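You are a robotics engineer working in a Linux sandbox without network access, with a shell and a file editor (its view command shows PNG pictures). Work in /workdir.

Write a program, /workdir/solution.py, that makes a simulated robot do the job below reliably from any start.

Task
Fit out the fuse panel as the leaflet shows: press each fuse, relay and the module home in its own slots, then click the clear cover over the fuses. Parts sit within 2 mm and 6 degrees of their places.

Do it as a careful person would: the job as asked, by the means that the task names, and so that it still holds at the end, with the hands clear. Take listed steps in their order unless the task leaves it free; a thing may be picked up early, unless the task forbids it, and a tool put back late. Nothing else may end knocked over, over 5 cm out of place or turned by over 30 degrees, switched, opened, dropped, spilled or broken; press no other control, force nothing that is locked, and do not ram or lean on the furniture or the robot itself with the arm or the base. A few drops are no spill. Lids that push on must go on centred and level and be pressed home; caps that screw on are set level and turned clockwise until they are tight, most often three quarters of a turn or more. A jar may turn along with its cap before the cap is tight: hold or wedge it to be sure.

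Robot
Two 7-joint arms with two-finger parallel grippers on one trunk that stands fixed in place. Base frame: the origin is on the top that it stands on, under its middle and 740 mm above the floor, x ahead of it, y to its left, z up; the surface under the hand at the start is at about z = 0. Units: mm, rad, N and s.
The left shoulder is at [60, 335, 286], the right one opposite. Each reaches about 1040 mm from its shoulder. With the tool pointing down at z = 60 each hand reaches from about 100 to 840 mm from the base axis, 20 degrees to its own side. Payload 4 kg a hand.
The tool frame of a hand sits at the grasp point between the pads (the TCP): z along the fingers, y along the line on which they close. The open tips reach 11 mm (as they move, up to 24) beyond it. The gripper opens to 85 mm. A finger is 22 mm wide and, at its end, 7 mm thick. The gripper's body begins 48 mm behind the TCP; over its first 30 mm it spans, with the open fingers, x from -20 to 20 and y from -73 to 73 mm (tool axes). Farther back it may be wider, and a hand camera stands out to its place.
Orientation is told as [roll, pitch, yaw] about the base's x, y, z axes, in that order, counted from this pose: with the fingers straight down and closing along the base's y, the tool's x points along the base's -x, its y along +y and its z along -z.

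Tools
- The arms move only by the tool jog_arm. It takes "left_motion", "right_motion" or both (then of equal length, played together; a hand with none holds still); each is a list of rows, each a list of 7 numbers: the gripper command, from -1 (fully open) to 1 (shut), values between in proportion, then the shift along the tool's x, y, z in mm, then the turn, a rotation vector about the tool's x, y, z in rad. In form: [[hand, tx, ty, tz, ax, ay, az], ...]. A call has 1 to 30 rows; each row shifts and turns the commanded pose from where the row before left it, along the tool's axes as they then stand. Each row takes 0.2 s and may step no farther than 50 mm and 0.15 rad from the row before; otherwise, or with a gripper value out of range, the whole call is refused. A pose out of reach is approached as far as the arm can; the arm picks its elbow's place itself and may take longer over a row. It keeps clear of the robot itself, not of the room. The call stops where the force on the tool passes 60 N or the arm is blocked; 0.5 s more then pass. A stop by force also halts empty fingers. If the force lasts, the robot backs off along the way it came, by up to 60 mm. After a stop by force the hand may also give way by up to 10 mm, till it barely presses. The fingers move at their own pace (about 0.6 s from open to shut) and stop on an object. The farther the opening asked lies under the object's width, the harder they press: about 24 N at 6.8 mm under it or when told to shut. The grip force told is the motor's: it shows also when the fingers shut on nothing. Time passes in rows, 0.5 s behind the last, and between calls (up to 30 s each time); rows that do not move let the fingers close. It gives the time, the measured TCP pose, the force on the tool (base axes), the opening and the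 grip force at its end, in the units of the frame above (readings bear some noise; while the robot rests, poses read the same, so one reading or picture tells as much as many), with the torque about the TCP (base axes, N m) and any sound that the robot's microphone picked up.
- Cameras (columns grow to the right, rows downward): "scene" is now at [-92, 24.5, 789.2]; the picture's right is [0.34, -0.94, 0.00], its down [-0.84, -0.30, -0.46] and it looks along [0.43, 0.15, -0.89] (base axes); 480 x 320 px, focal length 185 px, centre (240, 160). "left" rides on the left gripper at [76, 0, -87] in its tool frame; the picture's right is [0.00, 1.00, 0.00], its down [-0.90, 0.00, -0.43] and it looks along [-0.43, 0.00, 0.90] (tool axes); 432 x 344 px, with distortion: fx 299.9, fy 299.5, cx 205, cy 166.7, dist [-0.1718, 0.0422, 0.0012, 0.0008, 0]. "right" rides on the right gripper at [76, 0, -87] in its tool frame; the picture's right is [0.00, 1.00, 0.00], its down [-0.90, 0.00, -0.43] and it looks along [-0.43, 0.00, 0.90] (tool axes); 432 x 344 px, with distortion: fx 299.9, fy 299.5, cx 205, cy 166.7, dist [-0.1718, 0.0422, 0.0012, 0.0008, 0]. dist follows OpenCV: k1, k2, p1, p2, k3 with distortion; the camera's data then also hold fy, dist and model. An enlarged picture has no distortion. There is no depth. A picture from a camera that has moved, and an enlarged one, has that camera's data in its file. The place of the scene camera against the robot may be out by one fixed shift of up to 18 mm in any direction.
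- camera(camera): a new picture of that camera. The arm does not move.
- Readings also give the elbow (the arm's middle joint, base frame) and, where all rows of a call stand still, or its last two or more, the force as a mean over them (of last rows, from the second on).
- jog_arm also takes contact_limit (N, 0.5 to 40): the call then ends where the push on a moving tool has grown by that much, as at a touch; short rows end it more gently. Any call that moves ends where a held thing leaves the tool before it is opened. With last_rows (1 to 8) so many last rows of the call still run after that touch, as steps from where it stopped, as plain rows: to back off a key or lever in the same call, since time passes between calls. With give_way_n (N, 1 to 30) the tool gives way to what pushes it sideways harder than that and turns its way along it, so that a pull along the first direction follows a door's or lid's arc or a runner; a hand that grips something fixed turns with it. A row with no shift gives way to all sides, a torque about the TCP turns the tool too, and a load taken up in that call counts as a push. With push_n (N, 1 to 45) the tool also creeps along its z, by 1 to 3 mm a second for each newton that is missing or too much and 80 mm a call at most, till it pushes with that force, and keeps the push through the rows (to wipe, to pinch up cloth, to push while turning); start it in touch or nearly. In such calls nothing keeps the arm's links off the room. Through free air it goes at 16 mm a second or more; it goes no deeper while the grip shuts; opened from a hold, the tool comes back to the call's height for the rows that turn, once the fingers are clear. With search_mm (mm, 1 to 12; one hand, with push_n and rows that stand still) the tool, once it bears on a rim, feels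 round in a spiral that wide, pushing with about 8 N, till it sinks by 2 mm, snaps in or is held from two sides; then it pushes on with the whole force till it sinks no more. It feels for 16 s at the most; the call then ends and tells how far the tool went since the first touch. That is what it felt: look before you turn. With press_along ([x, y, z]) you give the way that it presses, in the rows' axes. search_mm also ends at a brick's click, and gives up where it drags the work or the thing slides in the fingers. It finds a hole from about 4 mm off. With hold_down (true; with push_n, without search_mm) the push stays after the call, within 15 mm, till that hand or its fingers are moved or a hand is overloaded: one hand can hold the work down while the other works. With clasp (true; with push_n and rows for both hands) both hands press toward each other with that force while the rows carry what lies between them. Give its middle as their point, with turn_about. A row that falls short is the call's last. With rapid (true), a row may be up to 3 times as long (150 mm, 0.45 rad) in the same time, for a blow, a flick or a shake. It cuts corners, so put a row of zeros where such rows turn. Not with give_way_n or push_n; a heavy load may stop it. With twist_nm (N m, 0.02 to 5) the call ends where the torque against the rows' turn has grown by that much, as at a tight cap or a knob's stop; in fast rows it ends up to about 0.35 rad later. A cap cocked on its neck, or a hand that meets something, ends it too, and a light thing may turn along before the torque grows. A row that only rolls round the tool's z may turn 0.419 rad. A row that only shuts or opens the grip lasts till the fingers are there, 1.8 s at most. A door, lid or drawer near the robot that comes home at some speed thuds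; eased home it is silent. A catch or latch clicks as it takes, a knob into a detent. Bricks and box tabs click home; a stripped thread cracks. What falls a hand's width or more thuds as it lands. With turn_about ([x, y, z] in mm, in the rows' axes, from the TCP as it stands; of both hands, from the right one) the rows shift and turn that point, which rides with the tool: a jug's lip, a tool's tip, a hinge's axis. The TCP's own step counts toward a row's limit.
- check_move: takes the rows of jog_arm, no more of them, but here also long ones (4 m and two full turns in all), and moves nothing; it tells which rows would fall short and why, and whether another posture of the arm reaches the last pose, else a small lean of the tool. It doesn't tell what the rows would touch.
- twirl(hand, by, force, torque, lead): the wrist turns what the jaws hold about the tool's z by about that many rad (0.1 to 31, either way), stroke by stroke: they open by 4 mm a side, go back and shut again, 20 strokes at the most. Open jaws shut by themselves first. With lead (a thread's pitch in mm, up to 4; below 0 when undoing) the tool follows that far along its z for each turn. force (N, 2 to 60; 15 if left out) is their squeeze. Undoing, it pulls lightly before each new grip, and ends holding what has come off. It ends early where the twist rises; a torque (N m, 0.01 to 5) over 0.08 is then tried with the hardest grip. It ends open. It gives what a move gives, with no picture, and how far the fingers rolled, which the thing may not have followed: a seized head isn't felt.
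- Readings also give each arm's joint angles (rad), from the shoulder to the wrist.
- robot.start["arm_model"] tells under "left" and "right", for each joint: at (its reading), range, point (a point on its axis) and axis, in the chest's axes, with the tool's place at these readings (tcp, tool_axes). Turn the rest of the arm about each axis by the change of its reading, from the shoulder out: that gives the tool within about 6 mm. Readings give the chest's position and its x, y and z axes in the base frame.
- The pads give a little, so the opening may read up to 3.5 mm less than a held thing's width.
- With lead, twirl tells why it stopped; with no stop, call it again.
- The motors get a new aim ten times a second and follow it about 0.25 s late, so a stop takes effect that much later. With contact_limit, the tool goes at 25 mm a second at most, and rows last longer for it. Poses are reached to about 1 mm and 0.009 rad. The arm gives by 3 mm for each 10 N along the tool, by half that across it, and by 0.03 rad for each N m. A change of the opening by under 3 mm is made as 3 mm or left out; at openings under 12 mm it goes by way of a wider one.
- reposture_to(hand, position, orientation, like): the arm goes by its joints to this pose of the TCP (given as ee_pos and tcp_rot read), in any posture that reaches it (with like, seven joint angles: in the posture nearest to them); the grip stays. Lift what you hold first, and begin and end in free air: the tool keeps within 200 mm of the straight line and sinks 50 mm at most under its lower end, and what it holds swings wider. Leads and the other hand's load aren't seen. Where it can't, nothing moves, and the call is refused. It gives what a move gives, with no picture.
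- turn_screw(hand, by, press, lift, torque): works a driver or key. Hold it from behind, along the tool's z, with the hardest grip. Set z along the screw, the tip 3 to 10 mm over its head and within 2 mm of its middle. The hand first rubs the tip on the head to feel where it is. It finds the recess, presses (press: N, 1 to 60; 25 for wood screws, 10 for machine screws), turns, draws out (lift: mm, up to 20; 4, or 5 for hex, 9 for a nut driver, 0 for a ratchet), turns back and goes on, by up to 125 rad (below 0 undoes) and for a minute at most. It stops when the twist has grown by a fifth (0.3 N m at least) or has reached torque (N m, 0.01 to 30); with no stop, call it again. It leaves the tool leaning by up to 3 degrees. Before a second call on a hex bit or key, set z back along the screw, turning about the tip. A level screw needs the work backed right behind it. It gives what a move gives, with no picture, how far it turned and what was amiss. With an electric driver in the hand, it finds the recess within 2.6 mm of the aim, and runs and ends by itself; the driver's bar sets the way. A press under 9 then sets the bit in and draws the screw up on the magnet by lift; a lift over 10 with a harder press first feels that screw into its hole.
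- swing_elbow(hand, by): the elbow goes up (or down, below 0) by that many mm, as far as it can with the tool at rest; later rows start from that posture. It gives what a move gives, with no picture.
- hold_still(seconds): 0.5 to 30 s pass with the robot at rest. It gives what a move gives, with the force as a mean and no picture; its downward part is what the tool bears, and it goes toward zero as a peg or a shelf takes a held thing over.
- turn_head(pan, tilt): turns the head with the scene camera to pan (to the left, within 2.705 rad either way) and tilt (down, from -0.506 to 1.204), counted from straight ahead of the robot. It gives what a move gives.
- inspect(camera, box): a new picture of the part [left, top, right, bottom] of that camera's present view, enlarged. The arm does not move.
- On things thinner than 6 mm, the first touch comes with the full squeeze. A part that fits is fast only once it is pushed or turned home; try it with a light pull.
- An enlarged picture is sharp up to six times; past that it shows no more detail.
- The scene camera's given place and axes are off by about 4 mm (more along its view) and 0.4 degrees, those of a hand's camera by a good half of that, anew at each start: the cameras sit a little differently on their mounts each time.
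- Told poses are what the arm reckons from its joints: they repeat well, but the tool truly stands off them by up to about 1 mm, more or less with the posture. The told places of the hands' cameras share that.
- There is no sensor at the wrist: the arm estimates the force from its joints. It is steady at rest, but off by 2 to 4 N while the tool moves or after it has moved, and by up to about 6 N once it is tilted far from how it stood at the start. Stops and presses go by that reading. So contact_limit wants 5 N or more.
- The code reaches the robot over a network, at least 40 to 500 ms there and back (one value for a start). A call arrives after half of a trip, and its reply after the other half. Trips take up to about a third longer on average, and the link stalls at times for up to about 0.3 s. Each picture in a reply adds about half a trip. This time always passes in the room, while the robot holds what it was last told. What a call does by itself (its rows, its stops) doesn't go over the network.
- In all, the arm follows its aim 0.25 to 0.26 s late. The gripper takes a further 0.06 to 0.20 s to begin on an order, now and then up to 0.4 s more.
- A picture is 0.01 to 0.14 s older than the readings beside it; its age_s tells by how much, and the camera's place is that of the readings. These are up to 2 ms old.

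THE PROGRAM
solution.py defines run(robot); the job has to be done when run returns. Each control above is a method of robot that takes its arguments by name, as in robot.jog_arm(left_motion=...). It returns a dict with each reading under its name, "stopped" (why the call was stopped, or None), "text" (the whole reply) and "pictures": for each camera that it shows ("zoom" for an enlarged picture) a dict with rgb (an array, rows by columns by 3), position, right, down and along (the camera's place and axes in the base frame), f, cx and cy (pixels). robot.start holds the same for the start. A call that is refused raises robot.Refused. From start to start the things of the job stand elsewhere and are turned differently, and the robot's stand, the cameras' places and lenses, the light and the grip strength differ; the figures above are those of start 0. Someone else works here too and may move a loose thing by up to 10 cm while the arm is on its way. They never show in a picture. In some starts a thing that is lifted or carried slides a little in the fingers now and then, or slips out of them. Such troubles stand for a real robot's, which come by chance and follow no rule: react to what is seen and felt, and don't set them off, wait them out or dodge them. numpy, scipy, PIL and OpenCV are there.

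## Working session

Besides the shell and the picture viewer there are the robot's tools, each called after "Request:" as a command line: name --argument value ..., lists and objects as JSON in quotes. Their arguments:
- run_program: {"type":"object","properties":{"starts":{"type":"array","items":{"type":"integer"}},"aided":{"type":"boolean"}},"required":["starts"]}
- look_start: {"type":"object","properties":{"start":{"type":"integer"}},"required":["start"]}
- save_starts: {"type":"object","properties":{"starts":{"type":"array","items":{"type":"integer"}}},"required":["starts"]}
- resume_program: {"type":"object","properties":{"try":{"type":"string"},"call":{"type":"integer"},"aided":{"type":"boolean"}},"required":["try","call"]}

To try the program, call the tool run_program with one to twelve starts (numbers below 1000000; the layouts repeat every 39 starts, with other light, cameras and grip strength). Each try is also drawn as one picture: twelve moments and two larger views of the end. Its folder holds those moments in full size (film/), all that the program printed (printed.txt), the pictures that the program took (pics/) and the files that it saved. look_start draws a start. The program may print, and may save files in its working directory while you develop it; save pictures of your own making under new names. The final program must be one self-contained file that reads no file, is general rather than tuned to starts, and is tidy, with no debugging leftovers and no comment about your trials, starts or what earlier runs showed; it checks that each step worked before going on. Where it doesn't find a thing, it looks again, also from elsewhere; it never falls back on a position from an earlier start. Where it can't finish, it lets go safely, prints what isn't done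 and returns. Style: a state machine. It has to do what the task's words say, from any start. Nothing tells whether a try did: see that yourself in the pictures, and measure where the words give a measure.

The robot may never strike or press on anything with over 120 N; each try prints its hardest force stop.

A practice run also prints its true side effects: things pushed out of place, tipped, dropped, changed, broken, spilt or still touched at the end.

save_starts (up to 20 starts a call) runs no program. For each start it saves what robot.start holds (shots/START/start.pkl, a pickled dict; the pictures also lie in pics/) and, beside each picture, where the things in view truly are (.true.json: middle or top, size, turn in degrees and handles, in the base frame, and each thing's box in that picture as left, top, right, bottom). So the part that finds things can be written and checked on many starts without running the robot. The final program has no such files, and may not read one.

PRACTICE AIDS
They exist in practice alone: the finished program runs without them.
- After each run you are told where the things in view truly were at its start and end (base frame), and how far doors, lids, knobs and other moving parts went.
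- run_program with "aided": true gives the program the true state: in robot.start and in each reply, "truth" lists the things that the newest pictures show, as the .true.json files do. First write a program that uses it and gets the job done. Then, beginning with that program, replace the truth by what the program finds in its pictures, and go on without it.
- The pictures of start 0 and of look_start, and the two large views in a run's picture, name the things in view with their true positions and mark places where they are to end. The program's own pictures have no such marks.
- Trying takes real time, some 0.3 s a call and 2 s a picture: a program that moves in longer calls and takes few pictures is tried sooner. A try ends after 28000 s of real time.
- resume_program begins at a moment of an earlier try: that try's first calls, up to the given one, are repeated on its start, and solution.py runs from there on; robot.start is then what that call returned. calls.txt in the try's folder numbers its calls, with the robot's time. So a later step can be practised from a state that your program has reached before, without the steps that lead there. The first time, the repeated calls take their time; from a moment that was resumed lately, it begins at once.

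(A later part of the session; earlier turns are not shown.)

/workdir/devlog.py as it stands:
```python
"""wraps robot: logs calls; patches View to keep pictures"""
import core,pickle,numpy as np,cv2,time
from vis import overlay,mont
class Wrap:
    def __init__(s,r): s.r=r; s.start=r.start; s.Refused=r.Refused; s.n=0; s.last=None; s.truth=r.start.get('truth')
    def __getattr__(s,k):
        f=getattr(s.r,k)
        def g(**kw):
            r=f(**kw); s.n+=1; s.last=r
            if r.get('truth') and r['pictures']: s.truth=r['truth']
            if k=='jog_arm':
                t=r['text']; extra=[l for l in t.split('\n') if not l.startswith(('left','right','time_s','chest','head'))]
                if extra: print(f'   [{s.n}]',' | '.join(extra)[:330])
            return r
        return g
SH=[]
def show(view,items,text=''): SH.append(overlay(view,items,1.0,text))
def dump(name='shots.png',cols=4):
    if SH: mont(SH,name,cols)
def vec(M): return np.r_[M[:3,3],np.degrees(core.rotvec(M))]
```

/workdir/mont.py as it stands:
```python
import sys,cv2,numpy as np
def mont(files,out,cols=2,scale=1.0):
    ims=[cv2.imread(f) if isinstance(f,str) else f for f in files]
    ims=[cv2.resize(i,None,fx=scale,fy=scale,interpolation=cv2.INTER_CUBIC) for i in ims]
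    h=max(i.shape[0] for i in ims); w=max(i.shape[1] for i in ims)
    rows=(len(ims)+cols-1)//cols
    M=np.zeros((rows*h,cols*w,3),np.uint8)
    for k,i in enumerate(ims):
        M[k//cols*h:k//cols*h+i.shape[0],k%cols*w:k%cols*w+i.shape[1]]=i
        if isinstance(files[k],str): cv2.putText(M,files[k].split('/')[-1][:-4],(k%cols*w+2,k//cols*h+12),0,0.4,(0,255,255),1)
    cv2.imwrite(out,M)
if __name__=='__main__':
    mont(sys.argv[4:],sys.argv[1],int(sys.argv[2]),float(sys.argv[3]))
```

```bash
cd /workdir && ls && wc -l src/*.py solution.py devlog.py
```

```text
__pycache__
build.sh
core.py
dev.py
devlog.py
geo.py
mont.py
mounts.pkl
pics
runs
shots
solution.py
src
start0
t1.py
t2.py
t3.py
t4.py
v
vis.py
   69 src/10_math.py
  101 src/20_shape.py
  173 src/30_fit.py
  130 src/40_models.py
  115 src/50_hand.py
   56 solution.py
   20 devlog.py
  664 total
```

```bash
cd /workdir && cat src/10_math.py src/20_shape.py src/30_fit.py
```

```text
"""Fits out the fuse panel.

The parts lie on their sides. One hand picks a part up from above and offers it to the other, which takes it by its
top, plugs it in and presses it home. Every pose comes from fitting a solid model of the thing to picture edges.
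Poses are 4 x 4 matrices; lengths are in mm, angles in rad.
"""
import itertools

import cv2
import numpy as np
from scipy.spatial.transform import Rotation

PI = np.pi
X, Y, Z = np.eye(3)


# ---------------------------------------------------------------------------------------------------------- poses

def pose(place=(0, 0, 0), axes=None):
    matrix = np.eye(4)
    matrix[:3, 3] = place
    if axes is not None:
        matrix[:3, :3] = axes
    return matrix


def shift(x=0.0, y=0.0, z=0.0):
    return pose((x, y, z))


def turn(axis, angle):
    return pose(axes=Rotation.from_rotvec(np.asarray(axis, float) * angle).as_matrix())


def frame(place, x_axis, z_axis):
    """The pose with this z axis whose x axis comes nearest to the given one."""
    z_axis = unit(z_axis)
    y_axis = unit(np.cross(z_axis, x_axis))
    return pose(place, np.column_stack([np.cross(y_axis, z_axis), y_axis, z_axis]))


def inverse(matrix):
    return pose(-matrix[:3, :3].T @ matrix[:3, 3], matrix[:3, :3].T)


def apply(matrix, points):
    return np.asarray(points, float) @ matrix[:3, :3].T + matrix[:3, 3]


def rotvec(axes):
    return Rotation.from_matrix(axes[:3, :3]).as_rotvec()


def length(vectors):
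    return np.linalg.norm(vectors, axis=-1)


def unit(vectors):
    vectors = np.asarray(vectors, float)
    return vectors / np.maximum(length(vectors), 1e-9)[..., None]


def wrap(angle):
    return (angle + PI) % (2 * PI) - PI


def apart(a, b, point=(0, 0, 0)):
    """How far a point of a body lies apart in two poses, and the angle between them."""
    return length(apply(a, point) - apply(b, point)), length(rotvec(a[:3, :3].T @ b[:3, :3]))


# --------------------------------------------------------------------------------------------------- solid models

class Shape:
    """Convex solids and flat marks, with sample points along all their edges."""

    def __init__(self, spacing):
        self.spacing = spacing
        self.samples = np.zeros((0, 16))
        self.planes = np.zeros((0, 4))
        self.first_plane = []
        self.corners = np.zeros((0, 3))

    def edge(self, a, b, normal_a, normal_b, radius=0.0, smooth=False, weight=1.0, key=False):
        span = length(b - a)
        count = max(1, int((span - 2 * radius) / self.spacing + 0.51))
        along = radius + (np.arange(count) + 0.5) / count * (span - 2 * radius)
        weight *= min(1.0, span / self.spacing)
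        rest = np.r_[(b - a) / span, normal_a, normal_b, radius, smooth, weight, key]
        rows = np.column_stack([a + along[:, None] * (b - a) / span, np.tile(rest, (count, 1))])
        self.samples = np.vstack([self.samples, rows])

    def solid(self, low, high, smooth=False, **style):
        """The hull of two matching rings of corners; a smooth one shows its side edges only as an outline."""
        low, high = np.asarray(low, float), np.asarray(high, float)
        middle = (low.mean(0) + high.mean(0)) / 2
        lid = np.cross(low[1] - low[0], low[2] - low[1])
        normals = unit(np.vstack([np.cross(np.roll(low, -1, 0) - low, high - low), lid, lid]))
        anchors = np.vstack([low, low[0], high[0]])
        normals *= np.sign(((anchors - middle) * normals).sum(1))[:, None]
        self.first_plane.append(len(self.planes))
        self.planes = np.vstack([self.planes, np.column_stack([normals, (anchors * normals).sum(1)])])
        self.corners = np.vstack([self.corners, low, high])
        for i in range(len(low)):
            j = (i + 1) % len(low)
            self.edge(low[i], low[j], normals[i], normals[-2], **style)
            self.edge(high[i], high[j], normals[i], normals[-1], **style)
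            self.edge(low[j], high[j], normals[i], normals[j], smooth=smooth, **style)
        return self

    def box(self, size_x, size_y, bottom, top, x=0.0, y=0.0, **style):
        return self.solid(rectangle(size_x, size_y, bottom, x, y), rectangle(size_x, size_y, top, x, y), **style)

    def cone(self, low_radius, high_radius, bottom, top, x=0.0, y=0.0, **style):
        angles = np.arange(28) * 2 * PI / 28
        ring = np.column_stack([np.cos(angles), np.sin(angles), 0 * angles])
        return self.solid(ring * low_radius + (x, y, bottom), ring * high_radius + (x, y, top), smooth=True, **style)

    def blade(self, x, y, across, width, reach, thickness, bevel):
        """A flat contact that points down from z = 0 and is wide along `across`."""
        half = width / 2
        outline = [(-half, 0), (-half, bevel - reach), (bevel - half, -reach),
                   (half - bevel, -reach), (half, bevel - reach), (half, 0)]
        ring = np.array([(x, y, 0) + across * side + Z * depth for side, depth in outline])
        offset = np.cross(across, Z) * thickness / 2
        return self.solid(ring - offset, ring + offset, key=True)

    def mark(self, size_x, size_y, z, x=0.0, y=0.0, **style):
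        ring = rectangle(size_x, size_y, z, x, y)
        for i in range(4):
            self.edge(ring[i - 1], ring[i], Z, Z, **style)
        return self

    @property
    def middle(self):
        return (self.corners.min(0) + self.corners.max(0)) / 2

    def hides(self, points, eye, margin=0.0):
        """Which points are hidden from the eye by the solids, grown by the margin."""
        slope = unit(eye - points) @ self.planes[:, :3].T
        slope[np.abs(slope) < 1e-9] = 1e-9
        reach = (self.planes[:, 3] + margin - 0.02 - points @ self.planes[:, :3].T) / slope
        enter = np.maximum.reduceat(np.where(slope < 0, reach, 0), self.first_plane, axis=1)
        leave = np.minimum.reduceat(np.where(slope > 0, reach, 1e6), self.first_plane, axis=1)
        return (leave - np.maximum(enter, 0) > 0.01).any(1)

    def clearance(self, points):
        """About how far each point lies outside the solids (below 0: inside)."""
        heights = points @ self.planes[:, :3].T - self.planes[:, 3]
        return np.maximum.reduceat(heights, self.first_plane, axis=1).min(1)

    def seen_from(self, eye):
        """Points, directions, weights and key flags of the edge samples that show from the eye."""
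        rows = self.samples[(self.samples[:, 14] > 0)]
        sight = eye - rows[:, :3]
        faces = ((sight * rows[:, 6:9]).sum(1) > 0).astype(int) + ((sight * rows[:, 9:12]).sum(1) > 0)
        keep = (faces == 1) | ((faces == 2) & (rows[:, 13] == 0))
        keep[keep] = ~self.hides(rows[keep, :3], eye)
        rows, sight, outline = rows[keep], sight[keep], faces[keep] == 1
        outward = rows[:, 6:9] + rows[:, 9:12]
        bend = (rows[:, 6:9] * rows[:, 9:12]).sum(1, keepdims=True)
        sideways = unit(np.cross(rows[:, 3:6], sight))
        sideways *= np.sign((sideways * outward).sum(1))[:, None]
        bulge = np.where(outline[:, None], sideways, unit(outward)) - outward / (1 + bend)
        crease = np.where(outline | (bend[:, 0] > 0.999), 1.0, 0.35)
        return rows[:, :3] + rows[:, 12:13] * bulge, rows[:, 3:6], rows[:, 14] * crease, rows[:, 15] > 0


def rectangle(size_x, size_y, z, x=0.0, y=0.0):
    return np.array([(x + i * size_x / 2, y + j * size_y / 2, z) for i, j in ((-1, -1), (1, -1), (1, 1), (-1, 1))])


# --------------------------------------------------------------------------------------- fitting models to pictures

class View:
    """An undistorted picture with its camera's pose and the things known to stand in front of it."""

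    def __init__(self, picture, camera, blockers=()):
        self.rgb = np.ascontiguousarray(picture["rgb"])
        self.focal = picture["f"]
        self.centre = np.array([picture["cx"], picture["cy"]]) - 0.5
        self.camera = camera
        self.blockers = list(blockers)
        self.size = np.array(self.rgb.shape[1::-1])
        red, green, blue = np.moveaxis(np.log(self.rgb.astype(np.float32) + 18), 2, 0)
        self.tones = np.dstack([(red + green + blue) / 3, 1.2 * (red - green), 1.2 * (blue - (red + green) / 2)])
        self.blurs = {}

    @property
    def eye(self):
        return self.camera[:3, 3]

    def blurred(self, sigma):
        if sigma not in self.blurs:
            self.blurs[sigma] = cv2.GaussianBlur(self.tones, (0, 0), sigma)
        return self.blurs[sigma]

    def project(self, points):
        local = (np.asarray(points, float) - self.eye) @ self.camera[:3, :3]
        return self.centre + self.focal * local[..., :2] / np.maximum(local[..., 2:], 1)

    def pixel_size(self, points):
        return (points - self.eye) @ self.camera[:3, 2] / self.focal

    def on_level(self, pixels, height):
        """Where the rays through these pixels meet a horizontal plane."""
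        slopes = (np.asarray(pixels, float) - self.centre) / self.focal
        rays = np.concatenate([slopes, np.ones_like(slopes[..., :1])], -1) @ self.camera[:3, :3].T
        return self.eye + rays * (height - self.eye[2]) / np.minimum(rays[..., 2:], -1e-3)

    def shows(self, points, border=3):
        pixels = self.project(points)
        clear = ((pixels > border) & (pixels < self.size - 1 - border)).all(1)
        for shape, where in self.blockers:
            back = inverse(where)
            clear &= ~shape.hides(apply(back, points), apply(back, self.eye), 0.8)
        return clear

    def edges_of(self, shape, where):
        """Points, pixels, pixel normals, weights and key flags of a model's visible edge samples."""
        points, along, weights, keys = shape.seen_from(apply(inverse(where), self.eye))
        points = apply(where, points)
        clear = self.shows(points)
        points, along = points[clear], along[clear] @ where[:3, :3].T
        pixels = self.project(points)
        run = self.project(points + 0.1 * along) - pixels
        weights = weights[clear] * np.minimum(1, length(run) * 10 * self.pixel_size(points))
        return points, pixels, unit(run[:, ::-1] * (1, -1)), weights, keys[clear]

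    def find_edges(self, pixels, normals, reach):
        """For each sample the offset along its normal to the likeliest edge within reach, and its strength (0 to 1)."""
        sigma = 1.2 if reach < 9 else 2.0
        steps = np.arange(-int(reach) - 3, int(reach) + 4)
        across = pixels[:, None] + steps[:, None] * normals[:, None]
        along = normals[:, None, ::-1] * (1, -1)
        lanes = [cv2.remap(self.blurred(sigma), (across + along * side).astype(np.float32), None, cv2.INTER_LINEAR,
                           borderMode=cv2.BORDER_REPLICATE) for side in (-2, 0, 2)]
        profile = sum(lanes) / 3
        slope = length(profile[:, 2:] - profile[:, :-2])
        skew = length(lanes[2] - lanes[0])[:, 2:-2] / 2
        before, peak, after = slope[:, :-2], slope[:, 1:-1], slope[:, 2:]
        height = np.maximum(peak - 0.7 * skew, 0) * sigma / 1.2
        strength = height ** 2 / (height ** 2 + 0.035 ** 2) * ((peak >= before) & (peak > after))
        merit = strength * (height + 1e-6) ** 0.25 * np.exp(-0.5 * (steps[2:-2] / (0.6 * reach)) ** 2)
        best = np.arange(len(pixels)), merit.argmax(1)
        curve = np.maximum(2 * peak[best] - before[best] - after[best], 1e-6)
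        return steps[2:-2][best[1]] + np.clip((after[best] - before[best]) / (2 * curve), -0.5, 0.5), strength[best]


class Fit:
    """A fitted pose, with the share of all edges, and of the contacts' edges, that the pictures bear out."""

    def __init__(self, shape, views, where):
        self.pose = where
        hits, weights, keys = [np.zeros(0)], [np.zeros(0)], [np.zeros(0, bool)]
        for view in views:
            points, pixels, normals, weight, key = view.edges_of(shape, where)
            if len(points):
                slack = max(1.0, 0.22 / view.pixel_size(points).mean())
                offsets, strengths = view.find_edges(pixels, normals, 2 * slack)
                hits.append(strengths * np.exp(-0.5 * (offsets / slack) ** 2))
                weights.append(weight)
                keys.append(key)
        hits, weights, keys = np.concatenate(hits), np.concatenate(weights), np.concatenate(keys)
        self.score = hits @ weights / (weights.sum() + 3)
        self.key_score = hits[keys] @ weights[keys] / (weights[keys].sum() + 1)
        self.merit = self.score + 0.5 * self.key_score


def refine(shape, views, guess, spread, reach=2.0, prior=None):
    """Pulls a model onto the edges within `reach` mm. `spread` tells how far it may stray from the prior pose:
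    three shifts and three turns, along the axes of the views' frame."""
    prior = guess if prior is None else prior
    where, stiffness = guess, 1 / np.asarray(spread, float) ** 2
    for span in (reach, reach, reach / 2, reach / 4, 0.0):
        matches = []
        for view in views:
            points, pixels, normals, weights, _ = view.edges_of(shape, where)
            if len(points) < 4:
                continue
            size = view.pixel_size(points).mean()
            pixel_span = max(span / size, 0.35 / size, 2.5)
            offsets, strengths = view.find_edges(pixels, normals, pixel_span)
            targets = pixels + offsets[:, None] * normals
            planes = np.column_stack([normals, -((targets - view.centre) * normals).sum(1) / view.focal])
            weights = weights * strengths * min(1, 40 / weights.sum()) / max(0.1, 0.5 * size) ** 2
            matches.append((apply(inverse(where), points), unit(planes) @ view.camera[:3, :3].T,
                            np.tile(view.eye, (len(points), 1)), weights, np.full(len(points), pixel_span * size)))
        if not matches:
            break
        local, planes, eyes, weights, spans = (np.concatenate(column) for column in zip(*matches))
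        for tightness in (0.6, 0.4, 0.3):
            points, pivot = apply(where, local), apply(where, shape.middle)
            misses = ((points - eyes) * planes).sum(1)
            trust = weights / (1 + (misses / (tightness * spans)) ** 2) ** 2
            slopes = np.hstack([planes, np.cross(points - pivot, planes)])
            strayed = np.r_[pivot - apply(prior, shape.middle), rotvec(where[:3, :3] @ prior[:3, :3].T)]
            step = -np.linalg.solve(slopes.T * trust @ slopes + np.diag(stiffness),
                                    slopes.T @ (trust * misses) + stiffness * strayed)
            where = pose(pivot + step[:3]) @ turn(step[3:], 1) @ pose(-pivot) @ where
    return Fit(shape, views, where)


def edge_maps(view, shrink, border):
    """Edge strength in eight directions, on a smaller copy of the picture with an empty border."""
    small = cv2.resize(view.blurred(1.2), None, fx=shrink, fy=shrink, interpolation=cv2.INTER_AREA)
    by_x, by_y = (cv2.Sobel(small, cv2.CV_32F, i, 1 - i) / 8 for i in (1, 0))
    xx, xy, yy = (by_x * by_x).sum(2), (by_x * by_y).sum(2), (by_y * by_y).sum(2)
    maps = []
    for angle in np.arange(8) * PI / 8:
        across = np.maximum(xx * np.cos(angle) ** 2 + xy * np.sin(2 * angle) + yy * np.sin(angle) ** 2, 0)
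        height = np.maximum(np.sqrt(across) - 1.3 * np.sqrt(np.maximum(xx + yy - across, 0)), 0)
        strength = cv2.GaussianBlur((height / (height + 0.035)).astype(np.float32), (0, 0), 0.9)
        maps.append(np.pad(strength, border))
    return np.array(maps)


def search(shape, views, guesses, radius, spread, slide=Z, keep=6):
    """Slides each guessed pose by up to `radius` across the plane normal to `slide`, and refines the best ones."""
    view, grain = views[0], length(np.ptp(shape.corners, axis=0)) / 70
    size = view.pixel_size(apply(guesses[0], shape.middle))
    shrink = min(1.0, size / grain)
    border = int(radius * shrink / size) + 2
    maps = edge_maps(view, shrink, border)
    moves = np.array([move for move in itertools.product(range(1 - border, border), repeat=2)
                      if np.hypot(*move) < border])
    ranked = []
    for guess in guesses:
        _, pixels, normals, weights, _ = view.edges_of(shape, guess)
        if weights.sum() < 8:
            continue
        cells = np.round((pixels + 0.5) * shrink - 0.5).astype(int) + border
        sectors = np.round(np.arctan2(normals[:, 1], normals[:, 0]) * 8 / PI).astype(int) % 8
        index = (sectors * maps.shape[1] + cells[:, 1]) * maps.shape[2] + cells[:, 0]
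        scores = weights @ maps.take(index[:, None] + moves @ (1, maps.shape[2]), mode="clip") / weights.sum()
        middle = apply(guess, shape.middle)
        ray = view.camera[:3, :3] @ np.r_[(view.project(middle) + moves[scores.argmax()] / shrink - view.centre)
                                          / view.focal, 1]
        landed = view.eye + ray * ((middle - view.eye) @ slide) / (ray @ slide)
        ranked.append((scores.max(), pose(landed - middle) @ guess))
    ranked.sort(key=lambda entry: -entry[0])
    fits = [refine(shape, views, guess, spread, 3 * grain) for _, guess in ranked[:keep]]
    return sorted(fits, key=lambda fit: -fit.merit) or [Fit(shape, [], guesses[0])]
```

```bash
cd /workdir && cat src/40_models.py src/50_hand.py solution.py devlog.py build.sh
```

```text
# ------------------------------------------------------------------------------------------- the things of the job
# A part's frame lies in the middle of its seating face, z up, x and y along the panel's axes when it is plugged in.

RELAY_BLADES = ((0, 8.4, X), (0, -8.4, X), (-8.4, 0, X), (8, 0, Y))
FLASHER_BLADES = ((-2, 7.5, X), (-2, -7.5, X), (7, 0, Y))
FUSE_BLADES = ((0, 4.65, Y), (0, -4.65, Y))
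MODULE_PLUGS = ((10, 20), (-14, 11))
PANEL_TOP, BLOCK_TOP, BLOCK_PLACE = 22.0, 29.0, (-29, 45)


class Kind:
    """What is known of one sort of part: its model, its body's size, how far its contacts reach, the turns about its
    axis in which it may lie, and how much of its body the picking and the plugging hand cover."""

    def __init__(self, shape, size, reach, rolls, pick_cover=0.0, plug_cover=0.0):
        self.shape, self.size, self.reach, self.rolls = shape, np.array(size, float), reach, rolls
        self.pick_cover, self.plug_cover = pick_cover, plug_cover
        self.height = self.size[2]
        self.centre = np.array([0, 0, self.height / 2])
        self.radius = length(shape.corners - self.centre).max()


def with_blades(shape, blades, *measures):
    for x, y, across in blades:
        shape.blade(x, y, across, *measures)
    return shape


def fuse_shape():
    shape = Shape(0.9).box(4.4, 18.3, 0, 10.2, radius=0.4).box(5.4, 19.1, 10.2, 12.3, radius=0.4)
    return with_blades(shape, FUSE_BLADES, 5.2, 6.5, 0.65, 1.1)


def relay_shape():
    return with_blades(Shape(1.6).box(28, 28, 0, 26, radius=0.8), RELAY_BLADES, 6.3, 11, 0.8, 1.15)


def flasher_shape():
    shape = Shape(1.6).cone(15.3, 15.3, 0, 3).cone(15, 15, 3, 32).cone(15, 13, 32, 34)
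    return with_blades(shape, FLASHER_BLADES, 6.3, 11, 0.8, 1.15)


def module_shape():
    shape = Shape(2.5).box(24, 58, 0, 44, radius=1.5)
    for y, width in MODULE_PLUGS:
        shape.box(10, width, -11, 0, y=y, radius=0.5, key=True)
    return shape


def cover_shape():
    return Shape(3.0).box(55.6, 87.6, 0, 23).box(8, 48, 23, 35, radius=1.0, key=True)


FUSE = Kind(fuse_shape(), (4.4, 18.3, 12.3), 6.5, [0], 5.5, 5.5)
RELAY = Kind(relay_shape(), (28, 28, 26), 11, np.arange(4) * PI / 2, 10.5, 13)
FLASHER = Kind(flasher_shape(), (30, 30, 34), 11, np.arange(12) * PI / 6, 14, 17)
MODULE = Kind(module_shape(), (24, 58, 44), 11, [0, PI], 20, 20)
COVER = Kind(cover_shape(), (55.6, 87.6, 35), 0, [], 0, 10)

# The leaflet's steps in their order: name, kind, colour and seat in the panel's frame.
LEAFLET = (
    ("red fuse (LAMP 10)", FUSE, "red", (-14, 72, BLOCK_TOP)),
    ("orange fuse (DIAL 5)", FUSE, "orange", (-14, 45, BLOCK_TOP)),
    ("green fuse (MAIN 30)", FUSE, "green", (-14, 18, BLOCK_TOP)),
    ("yellow fuse (FAN 20)", FUSE, "yellow", (-40, 72, BLOCK_TOP)),
    ("blue fuse (IGN 15)", FUSE, "blue", (-40, 45, BLOCK_TOP)),
    ("purple fuse (TAIL 3)", FUSE, "purple", (-40, 18, BLOCK_TOP)),
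    ("black relay (START)", RELAY, "grey", (33, 72, PANEL_TOP)),
    ("blue relay (BEAM)", RELAY, "blue", (33, 26, PANEL_TOP)),
    ("black relay (HORN)", RELAY, "grey", (33, -20, PANEL_TOP)),
    ("ignition module", MODULE, "orange", (-25, -56, PANEL_TOP)),
    ("flasher relay", FLASHER, "grey", (33, -70, PANEL_TOP)),
    ("fuse cover", COVER, "grey", (*BLOCK_PLACE, PANEL_TOP)),
)


def panel_shape():
    """The panel with the mouths of its slots; its frame lies on the bench under its middle, x toward the relays."""
    shape = Shape(2.0).box(120, 192, 4, PANEL_TOP).box(50, 82, PANEL_TOP, BLOCK_TOP, *BLOCK_PLACE)
    shape.samples[shape.samples[:, 2] < PANEL_TOP - 0.1, 14] = 0
    shape.box(127, 226, 0, 4, radius=1.0, weight=0.1)
    for _, kind, _, (x, y, z) in LEAFLET:
        blades = {FUSE: FUSE_BLADES, RELAY: RELAY_BLADES, FLASHER: FLASHER_BLADES}.get(kind, ())
        wide, narrow = (8.0, 3.6) if kind is FUSE else (8.85, 3.3)
        for blade_x, blade_y, across in blades:
            size = (wide, narrow) if across is X else (narrow, wide)
            shape.mark(*size, z, x + blade_x, y + blade_y, key=True)
        for plug_y, width in MODULE_PLUGS if kind is MODULE else ():
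            shape.mark(13.1, width + 2.3, z, x, y + plug_y, key=True)
    return shape


PANEL = panel_shape()


# ------------------------------------------------------------------------------------------------------ the gripper

PAD_HALF = 11.0
CAMERA_MOUNT = frame((76, 0, -87), Y, (-0.4302, 0, 0.9027))


def tip_depth(opening):
    """How far the fingertips reach beyond the TCP."""
    return np.sqrt(58.1 ** 2 - (opening / 2 - 5.2) ** 2) - 33.5


def pad_shape(opening):
    """The two finger pads in the tool's frame."""
    tip, shape = tip_depth(opening), Shape(1.2)
    corner = [(PAD_HALF - 5.2 + 5.2 * np.cos(a), tip - 5.2 + 5.2 * np.sin(a)) for a in np.linspace(0, PI / 2, 7)]
    outline = [(PAD_HALF, tip - 37.45)] + corner + [(-x, z) for x, z in corner[::-1]] + [(-PAD_HALF, tip - 37.45)]
    for side, layer in itertools.product((-1, 1), ((0.1, 1.6), (1.6, 6.7))):
        shape.solid(*([(x, side * (opening / 2 + depth), z) for x, z in outline] for depth in layer), smooth=True)
    heel = shape.samples[:, 2] < tip - 37.4
    shape.samples[heel, 13] = 0
    shape.samples[heel & (shape.samples[:, 0] < PAD_HALF - 0.1), 14] = 0
    return shape


def finger_shape(opening):
    """Pads, their backings and the knuckles, as far as they hide things from a camera."""
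    tip, shape = tip_depth(opening), Shape(100.0)
    for side in (-1, 1):
        shape.box(22, 6.7, tip - 37.5, tip - 2, y=side * (opening / 2 + 3.35))
        shape.box(17, 6.7, tip - 2, tip, y=side * (opening / 2 + 3.35))
        shape.box(15, 7.5, tip - 37.5, tip - 6, y=side * (opening / 2 + 10.4))
        shape.box(39, 30, tip - 62, tip - 35, y=side * (opening / 2 + 19))
    return shape.box(44, 110, -130, -42)


class Setback(Exception):
    """A step did not work; the state machine decides how to go on."""


class Hand:
    """One arm with its gripper and camera."""

    def __init__(self, robot, readings, name):
        self.robot, self.readings, self.name = robot, readings, name
        self.side = 1 if name == "left" else -1
        self.shoulder = np.array([60.0, 335.0 * self.side, 286.0])
        self.lens = robot.start["pictures"][name]
        self.mount = CAMERA_MOUNT
        self.asked_opening = 85.0
        self.sighted = None

    @property
    def pose(self):
        """The tool's pose. A picture's camera data tell it more exactly than the readings do."""
        if self.sighted is not None:
            return self.sighted
        axes = Rotation.from_euler("xyz", self.readings[self.name + "_tcp_rot"]).as_matrix()
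        return pose(self.readings[self.name + "_ee_pos"], axes * (-1, 1, -1))

    @property
    def opening(self):
        return self.readings[self.name + "_grip_width"]

    @property
    def force(self):
        return np.array(self.readings[self.name + "_ft_force"], float)

    @property
    def fingers(self):
        return finger_shape(self.opening), self.pose

    def jog(self, rows, **options):
        """Plays the rows and tells why they were stopped, if they were."""
        grip = 1 - 2 * self.asked_opening / 85
        for first in range(0, len(rows), 30):
            motion = [[grip] + [float(value) for value in row] for row in rows[first:first + 30]]
            reply = self.robot.jog_arm(**{self.name + "_motion": motion}, **options)
            self.readings.update(reply)
            self.sighted = None
            if reply["stopped"]:
                return reply["stopped"]
        return None

    def grip(self, opening):
        self.asked_opening = float(np.clip(opening, 0, 85))
        self.jog([np.zeros(6)])

    def move(self, *goals, pace=45.0, **options):
        """Goes through the poses on straight lines, `pace` mm a row at most."""
        return self.jog(rows_through(subdivided([self.pose, *goals], pace)), **options)

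    def picture(self, box):
        picture = self.robot.inspect(camera=self.name, box=[int(round(edge)) for edge in box])["pictures"]["zoom"]
        self.sighted = frame(picture["position"], picture["right"], picture["along"]) @ inverse(CAMERA_MOUNT)
        return picture

    def box_round(self, point, radius):
        """The part of the camera's view that shows a ball round a point given in the tool's frame."""
        local = apply(inverse(self.mount), point)
        slope = local[:2] / max(local[2], 1)
        spread = min(slope @ slope, 2.0)
        bend = self.lens.get("dist", (0, 0))
        middle = (self.lens["cx"], self.lens["cy"]) + self.lens["f"] * slope * (
            1 + bend[0] * spread + bend[1] * spread ** 2)
        size = np.array(self.lens["rgb"].shape[1::-1])
        half = size / size[1] * np.clip(self.lens["f"] * radius / max(local[2], 1), size[1] / 12, size[1] / 2)
        middle = np.clip(middle, half, size - half)
        return np.r_[middle - half, middle + half]

    def look(self, point, radius, blockers=()):
        """An enlarged view of a ball round a point, in the base frame."""
        picture = self.picture(self.box_round(apply(inverse(self.pose), point), radius))
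        return View(picture, self.pose @ self.mount, [self.fingers, *blockers])

    def look_in_hand(self, point, radius, blockers=()):
        """The same in the tool's frame."""
        picture = self.picture(self.box_round(point, radius))
        others = [(shape, inverse(self.pose) @ where) for shape, where in blockers]
        return View(picture, self.mount, [(finger_shape(self.opening), np.eye(4)), *others])

    def calibrate(self):
        """Finds how the camera really sits on the gripper from pictures of the finger pads."""
        for opening in (40, 12):
            self.grip(opening)
            view = View(self.picture(self.box_round((6, 0, 4), opening / 2 + 14)), self.mount)
            pads, spread = pad_shape(self.opening), (4, 4, 4, 0.001, 0.001, 0.003)
            depths = (-6, -3, 0, 3, 6) if opening == 40 else (0,)
            guesses = [pose(self.mount[:3, 2] * depth) for depth in depths]
            fit = search(pads, [view], guesses, 8 if opening == 40 else 1, spread, slide=self.mount[:3, 2])[0]
            if fit.score < 0.6:
                return False
            self.mount = inverse(fit.pose) @ self.mount
        return True


def subdivided(poses, pace):
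    """The poses with enough others between them that each step makes a row."""
    steps = [poses[0]]
    for start, end in zip(poses, poses[1:]):
        twist, way = rotvec(start[:3, :3].T @ end[:3, :3]), end[:3, 3] - start[:3, 3]
        count = max(1, int(np.ceil(max(length(way) / pace, length(twist) / 0.145))))
        steps += [pose(way * k / count) @ start @ turn(twist, k / count) for k in range(1, count + 1)]
    return steps


def rows_through(poses):
    steps = [inverse(start) @ end for start, end in zip(poses, poses[1:])]
    return [np.r_[step[:3, 3], rotvec(step)] for step in steps]
import sys; sys.path.insert(0,'/workdir')
from core import *
from devlog import *
def down(p,h): return frame(p,[np.cos(h),np.sin(h),0],-Z)
def run(robot):
    robot=Wrap(robot)
    try: go(robot)
    finally: dump()
def go(robot):
    rd=dict(robot.start); L,R=Hand(robot,rd,'left'),Hand(robot,rd,'right')
    R.move(down([380,-300,300],1.6)); R.move(down([380,-300,300],0)); L.move(down([380,300,300],1.57))
    for h in(L,R): print(h.calibrate(),vec(inverse(CAMERA_MOUNT)@h.mount))
    A,B=L,R; K=FUSE; c=np.array([423,109,2.4])
    A.grip(30); A.move(down(c+[0,0,120],.5))
    v=A.look(c,25)
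    G=[pose(c)@turn(Z,a)@turn(Y,PI/2)@pose(-K.centre) for a in np.arange(36)*PI/18]
    f=search(K.shape,[v],G,10,[9,9,1,.05,.05,1])[0]; W=f.pose; print(f.score,apply(W,K.centre),W[:3,2])
    bl=-W[:3,2]; hd=np.arctan2(bl[1],bl[0])
    def grasp(W,z): 
        p=apply(W,[0,0,K.pick_cover-PAD_HALF]); p[2]=z+tip_depth(18.3); return down(p,hd)
    A.move(grasp(W,25))
    v=A.look(apply(W,K.shape.middle),18); f=refine(K.shape,[v],W,[3,3,2,.03,.03,.1],2); W=f.pose; show(v,[(K.shape,W)]); print(f.score,apply(W,K.centre),W[:3,2])
    bl=-W[:3,2]; hd=np.arctan2(bl[1],bl[0]); zt=apply(W,K.centre)[2]-2.4
    A.grip(26); A.move(grasp(W,zt+.7),pace=8); print('F',A.force)
    A.grip(0); print('w',A.opening,A.force)
    A.look(apply(W,K.shape.middle),18); inA=inverse(A.pose)@W
    A.move(shift(z=60)@A.pose,pace=20)
    v=A.look_in_hand(apply(inA,K.shape.middle),18); f=refine(K.shape,[v],inA,[2,1,2,.05,.1,.05],2); print('inA',f.score,vec(inverse(inA)@f.pose),apply(f.pose,K.centre)); inA=f.pose; show(v,[(K.shape,inA)])
    s=np.sqrt(.5); HA=frame([330,14,184],[0,s,-s],[0,-s,-s])
    A.move(down([350,120,200],1.2),HA)
    v=A.look_in_hand(apply(inA,K.shape.middle),18); f=refine(K.shape,[v],inA,[2,1,2,.05,.1,.05],2); print('inA',f.score,vec(inverse(inA)@f.pose)); inA=f.pose
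    W=A.pose@inA
    def take(W,back): return frame(apply(W,[0,0,K.height-K.plug_cover+tip_depth(5)+back]),W[:3,1]*np.sign(W[0,1]),-W[:3,2])
    B.move(take(W,100),take(W,14))
    v=B.look(apply(W,K.shape.middle),20,[A.fingers]); f=refine(K.shape,[v],W,[1.5,1.5,1.5,.01,.01,.01],2); show(v,[(K.shape,f.pose)]); print('B sees',f.score,vec(inverse(W)@f.pose))
    W=f.pose; B.move(take(W,0),pace=5); print('F',B.force,A.force)
    v=B.look(apply(W,K.shape.middle),20,[A.fingers]); show(v,[(K.shape,W)])
    B.grip(0); print('w',B.opening,B.force,A.force)
    A.grip(30); A.move(A.pose@shift(z=-35),pace=15)
    v=A.look(apply(W,K.shape.middle),18,[B.fingers]); f=refine(K.shape,[v],W,[2,2,2,.1,.1,.1],2); show(v,[(K.shape,f.pose)]); 
    v=B.look_in_hand(apply(inverse(B.pose)@W,K.shape.middle),18); inB=inverse(B.pose)@f.pose; print('inB by A',f.score,apply(inB,[0,0,0]),inB[:3,2],inB[:3,0])
    f=refine(K.shape,[v],inB,[.7,.7,.7,.02,.01,.02],1.5); inB=f.pose; show(v,[(K.shape,inB)]); print('inB by B',f.score,apply(inB,[0,0,0]),inB[:3,2],inB[:3,0])
    A.move(A.pose@shift(z=-60),down([330,450,300],1.2))
    P=shift(274,138,0); seat=np.array([-40,72,29.])
    def plug(P,up):
        T=[P@pose(seat+[0,0,up])@turn(Z,a)@inverse(inB) for a in(0,PI)]; return max(T,key=lambda t:t[1,0])
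    B.move(B.pose@shift(z=-30),shift(z=100)@plug(P,20),plug(P,20))
    for up in(12,8):
        v=B.look(apply(P,seat),45,[(K.shape,B.pose@inB)]); f=search(PANEL,[v],[P],3,[2,2,2,.003,.003,.005])[0]; P=f.pose; print('panel',f.score,vec(P))
        B.move(plug(P,up),pace=5)
    v=B.look(apply(P,seat+[0,0,5]),22); f=refine(K.shape,[v],B.pose@inB,[.5,.5,.5,.02,.02,.02],1.); show(v,[(K.shape,f.pose),(PANEL,P)]); print('off',vec(inverse(P@pose(seat))@f.pose))
    print(B.jog([np.zeros(6)]*3,push_n=8),B.force); v=B.look(apply(P,seat+[0,0,5]),22); print('at',vec(inverse(P@pose(seat))@B.pose@inB)); show(v,[])
    for n in(15,25):
        print(B.jog([np.zeros(6)]*5,push_n=n),B.force); v=B.look(apply(P,seat+[0,0,5]),22); print('at',vec(inverse(P@pose(seat))@B.pose@inB)); show(v,[])
    B.grip(13); B.move(shift(z=25)@B.pose)
    v=B.look(apply(P,seat+[0,0,5]),22,[(PANEL,P)]); f=refine(K.shape,[v],P@pose(seat),[.3,.3,3,.02,.02,.02],2.); show(v,[(K.shape,f.pose)]); print('end',f.score,vec(inverse(P@pose(seat))@f.pose))
"""wraps robot: logs calls; patches View to keep pictures"""
import core,pickle,numpy as np,cv2,time
from vis import overlay,mont
class Wrap:
    def __init__(s,r): s.r=r; s.start=r.start; s.Refused=r.Refused; s.n=0; s.last=None; s.truth=r.start.get('truth')
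    def __getattr__(s,k):
        f=getattr(s.r,k)
        def g(**kw):
            r=f(**kw); s.n+=1; s.last=r
            if r.get('truth') and r['pictures']: s.truth=r['truth']
            if k=='jog_arm':
                t=r['text']; extra=[l for l in t.split('\n') if not l.startswith(('left','right','time_s','chest','head'))]
                if extra: print(f'   [{s.n}]',' | '.join(extra)[:330])
            return r
        return g
SH=[]
def show(view,items,text=''): SH.append(overlay(view,items,1.0,text))
def dump(name='shots.png',cols=4):
    if SH: mont(SH,name,cols)
def vec(M): return np.r_[M[:3,3],np.degrees(core.rotvec(M))]
#!/bin/bash
cd /workdir; cat src/*.py > core.py
```

```bash
cd /workdir && ls runs/010_start0 runs/010_start0/pics | head -60 && cat runs/010_start0/printed.txt && cat vis.py
```

```text
runs/010_start0:
calls.txt
film
film.png
pics
printed.txt
shots.png
solution.py

runs/010_start0/pics:
000_left.json
000_left.png
000_right.json
000_right.png
000_scene.json
000_scene.png
006_zoom.json
006_zoom.png
009_zoom.json
009_zoom.png
011_zoom.json
011_zoom.png
013_zoom.json
013_zoom.png
017_zoom.json
017_zoom.png
020_zoom.json
020_zoom.png
024_zoom.json
024_zoom.png
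026_zoom.json
026_zoom.png
029_zoom.json
029_zoom.png
031_zoom.json
031_zoom.png
033_zoom.json
033_zoom.png
038_zoom.json
038_zoom.png
039_zoom.json
039_zoom.png
043_zoom.json
043_zoom.png
045_zoom.json
045_zoom.png
047_zoom.json
047_zoom.png
049_zoom.json
049_zoom.png
052_zoom.json
052_zoom.png
054_zoom.json
054_zoom.png
057_zoom.json
057_zoom.png
True [ 0.92  0.13 -3.23 -0.   -0.   -0.04]
True [ 0.33 -1.21 -0.1  -0.   -0.09  0.03]
0.9047798026133768 [425.26 110.43   3.24] [0.91 0.41 0.04]
0.9008565966480513 [424.88 110.11   3.88] [0.91 0.41 0.04]
F [1.1 0.3 1.1]
w 0.0 [-0.9 -0.2  6.9]
   [21] stopped in row 3 (left hand): the held thing left the tool; the commanded pose is now the measured one
inA 0.0 [0. 0. 0. 0. 0. 0.] [-12.47   0.92  24.68]
inA 0.0 [0. 0. 0. 0. 0. 0.]
B sees 0.11467675010247191 [ 0.35 -0.68  0.36  0.07  0.05  0.03]
F [-2.3  0.1 -0.9] [0.1 1.6 0.3]
w 0.0 [-2.2  0.1 -0.4] [0.1 1.6 0.4]
inB by A 0.29921662660146214 [-0.52  0.92 29.7 ] [-0.13  0.17 -0.98] [0.01 0.99 0.17]
inB by B 0.014050199917078737 [-0.54  0.86 29.69] [-0.13  0.17 -0.98] [0.01 0.99 0.17]
panel 0.47237900492365653 [271.04 142.43   6.81   0.07   0.06  -0.05]
panel 0.5895890920072381 [271.71 141.48   4.96   0.12   0.15   0.04]
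off [ 0.73  0.92  8.27  0.14 -0.16 -0.22]
None [-1.1 -0.2 -0.5]
at [ 2.16 -1.21 -1.38  0.27 -0.04 -0.12]
None [-5.1 -4.2 15.1]
at [ 3.82 -1.48 -9.81  0.71  0.08 -0.01]
None [-7.1 -7.4 26.2]
at [ 3.8  -1.17 -9.93  0.9   0.44  0.14]
end 0.5307151980222847 [-0.78 -0.12 -0.42 -2.02 -1.75 -0.52]
from core import *
import pickle
from mont import mont
np.set_printoptions(precision=2,suppress=True,linewidth=200)
def told(p): return frame(p['position'],p['right'],p['along'])
def overlay(view,items,scale=1.5,text=''):
    im=cv2.resize(view.rgb[...,::-1],None,fx=scale,fy=scale,interpolation=cv2.INTER_CUBIC)
    for shape,w in items:
        P,px,n,wt,k=view.edges_of(shape,w)
        for p,q,ww in zip(px,n,wt):
            c=(p+.5)*scale-.5; t=np.array([q[1],-q[0]])*1.5
            cv2.line(im,tuple(np.round((c-t)*16).astype(int)),tuple(np.round((c+t)*16).astype(int)),(0,255,0) if ww>.4 else (255,0,255),1,cv2.LINE_AA,4)
    cv2.putText(im,text,(3,14),0,.45,(0,255,255),1)
    return im
def bundle(make,par,free,views,poses,spread,iters=4,reach=1.0,verbose=True):
    """dims + per-view pose; make(par)->Shape"""
    par=dict(par); priors=list(poses); poses=list(poses)
    for it in range(iters):
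        S=make(par); Sd=[make({**par,k:par[k]+1e-3}) for k in free]
        nf=len(free); H=np.eye(nf)/3.**2; g=np.zeros(nf); sc=[]
        for i,v in enumerate(views):
            f=refine(S,[v],poses[i],spread,reach,priors[i]); poses[i]=w=f.pose; sc.append(f.score)
            P,px,n,wt,_=v.edges_of(S,w); size=v.pixel_size(P).mean(); span=max(3,reach*(1 if it<iters-2 else .4)/size)
            off,st=v.find_edges(px,n,span)
            pl=unit(np.column_stack([n,-((px+off[:,None]*n-v.centre)*n).sum(1)/v.focal]))@v.camera[:3,:3].T
            r=((P-v.eye)*pl).sum(1); W=wt*st/(1+(r/(.5*span*size))**2)**2/max(.1,size)**2
            L=apply(inverse(w),P); idx=((L[:,None]-S.samples[None,:,:3])**2).sum(2).argmin(1)
            J=np.column_stack([(((s.samples[idx,:3]-S.samples[idx,:3])*1e3@w[:3,:3].T)*pl).sum(1) if len(s.samples)==len(S.samples) else 0*r for s in Sd])
            Jp=np.hstack([pl,np.cross(P-apply(w,S.middle),pl)])
            A=Jp.T*W@Jp+np.diag(1/np.array(spread)**2); B=Jp.T*W@J
            strayed=np.r_[apply(w,S.middle)-apply(priors[i],S.middle),rotvec(w[:3,:3]@priors[i][:3,:3].T)]
            H+=J.T*W@J-B.T@np.linalg.solve(A,B); g+=J.T@(W*r)-B.T@np.linalg.solve(A,Jp.T@(W*r)+strayed/np.array(spread)**2)
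        d=-np.linalg.solve(H,g)
        for k,x in zip(free,d): par[k]+=x
    if verbose: print({k:(round(float(par[k]),2),round(float(s),2)) for k,s in zip(free,np.sqrt(np.diag(np.linalg.inv(H))))},np.round(sc,2))
    return par,poses
```

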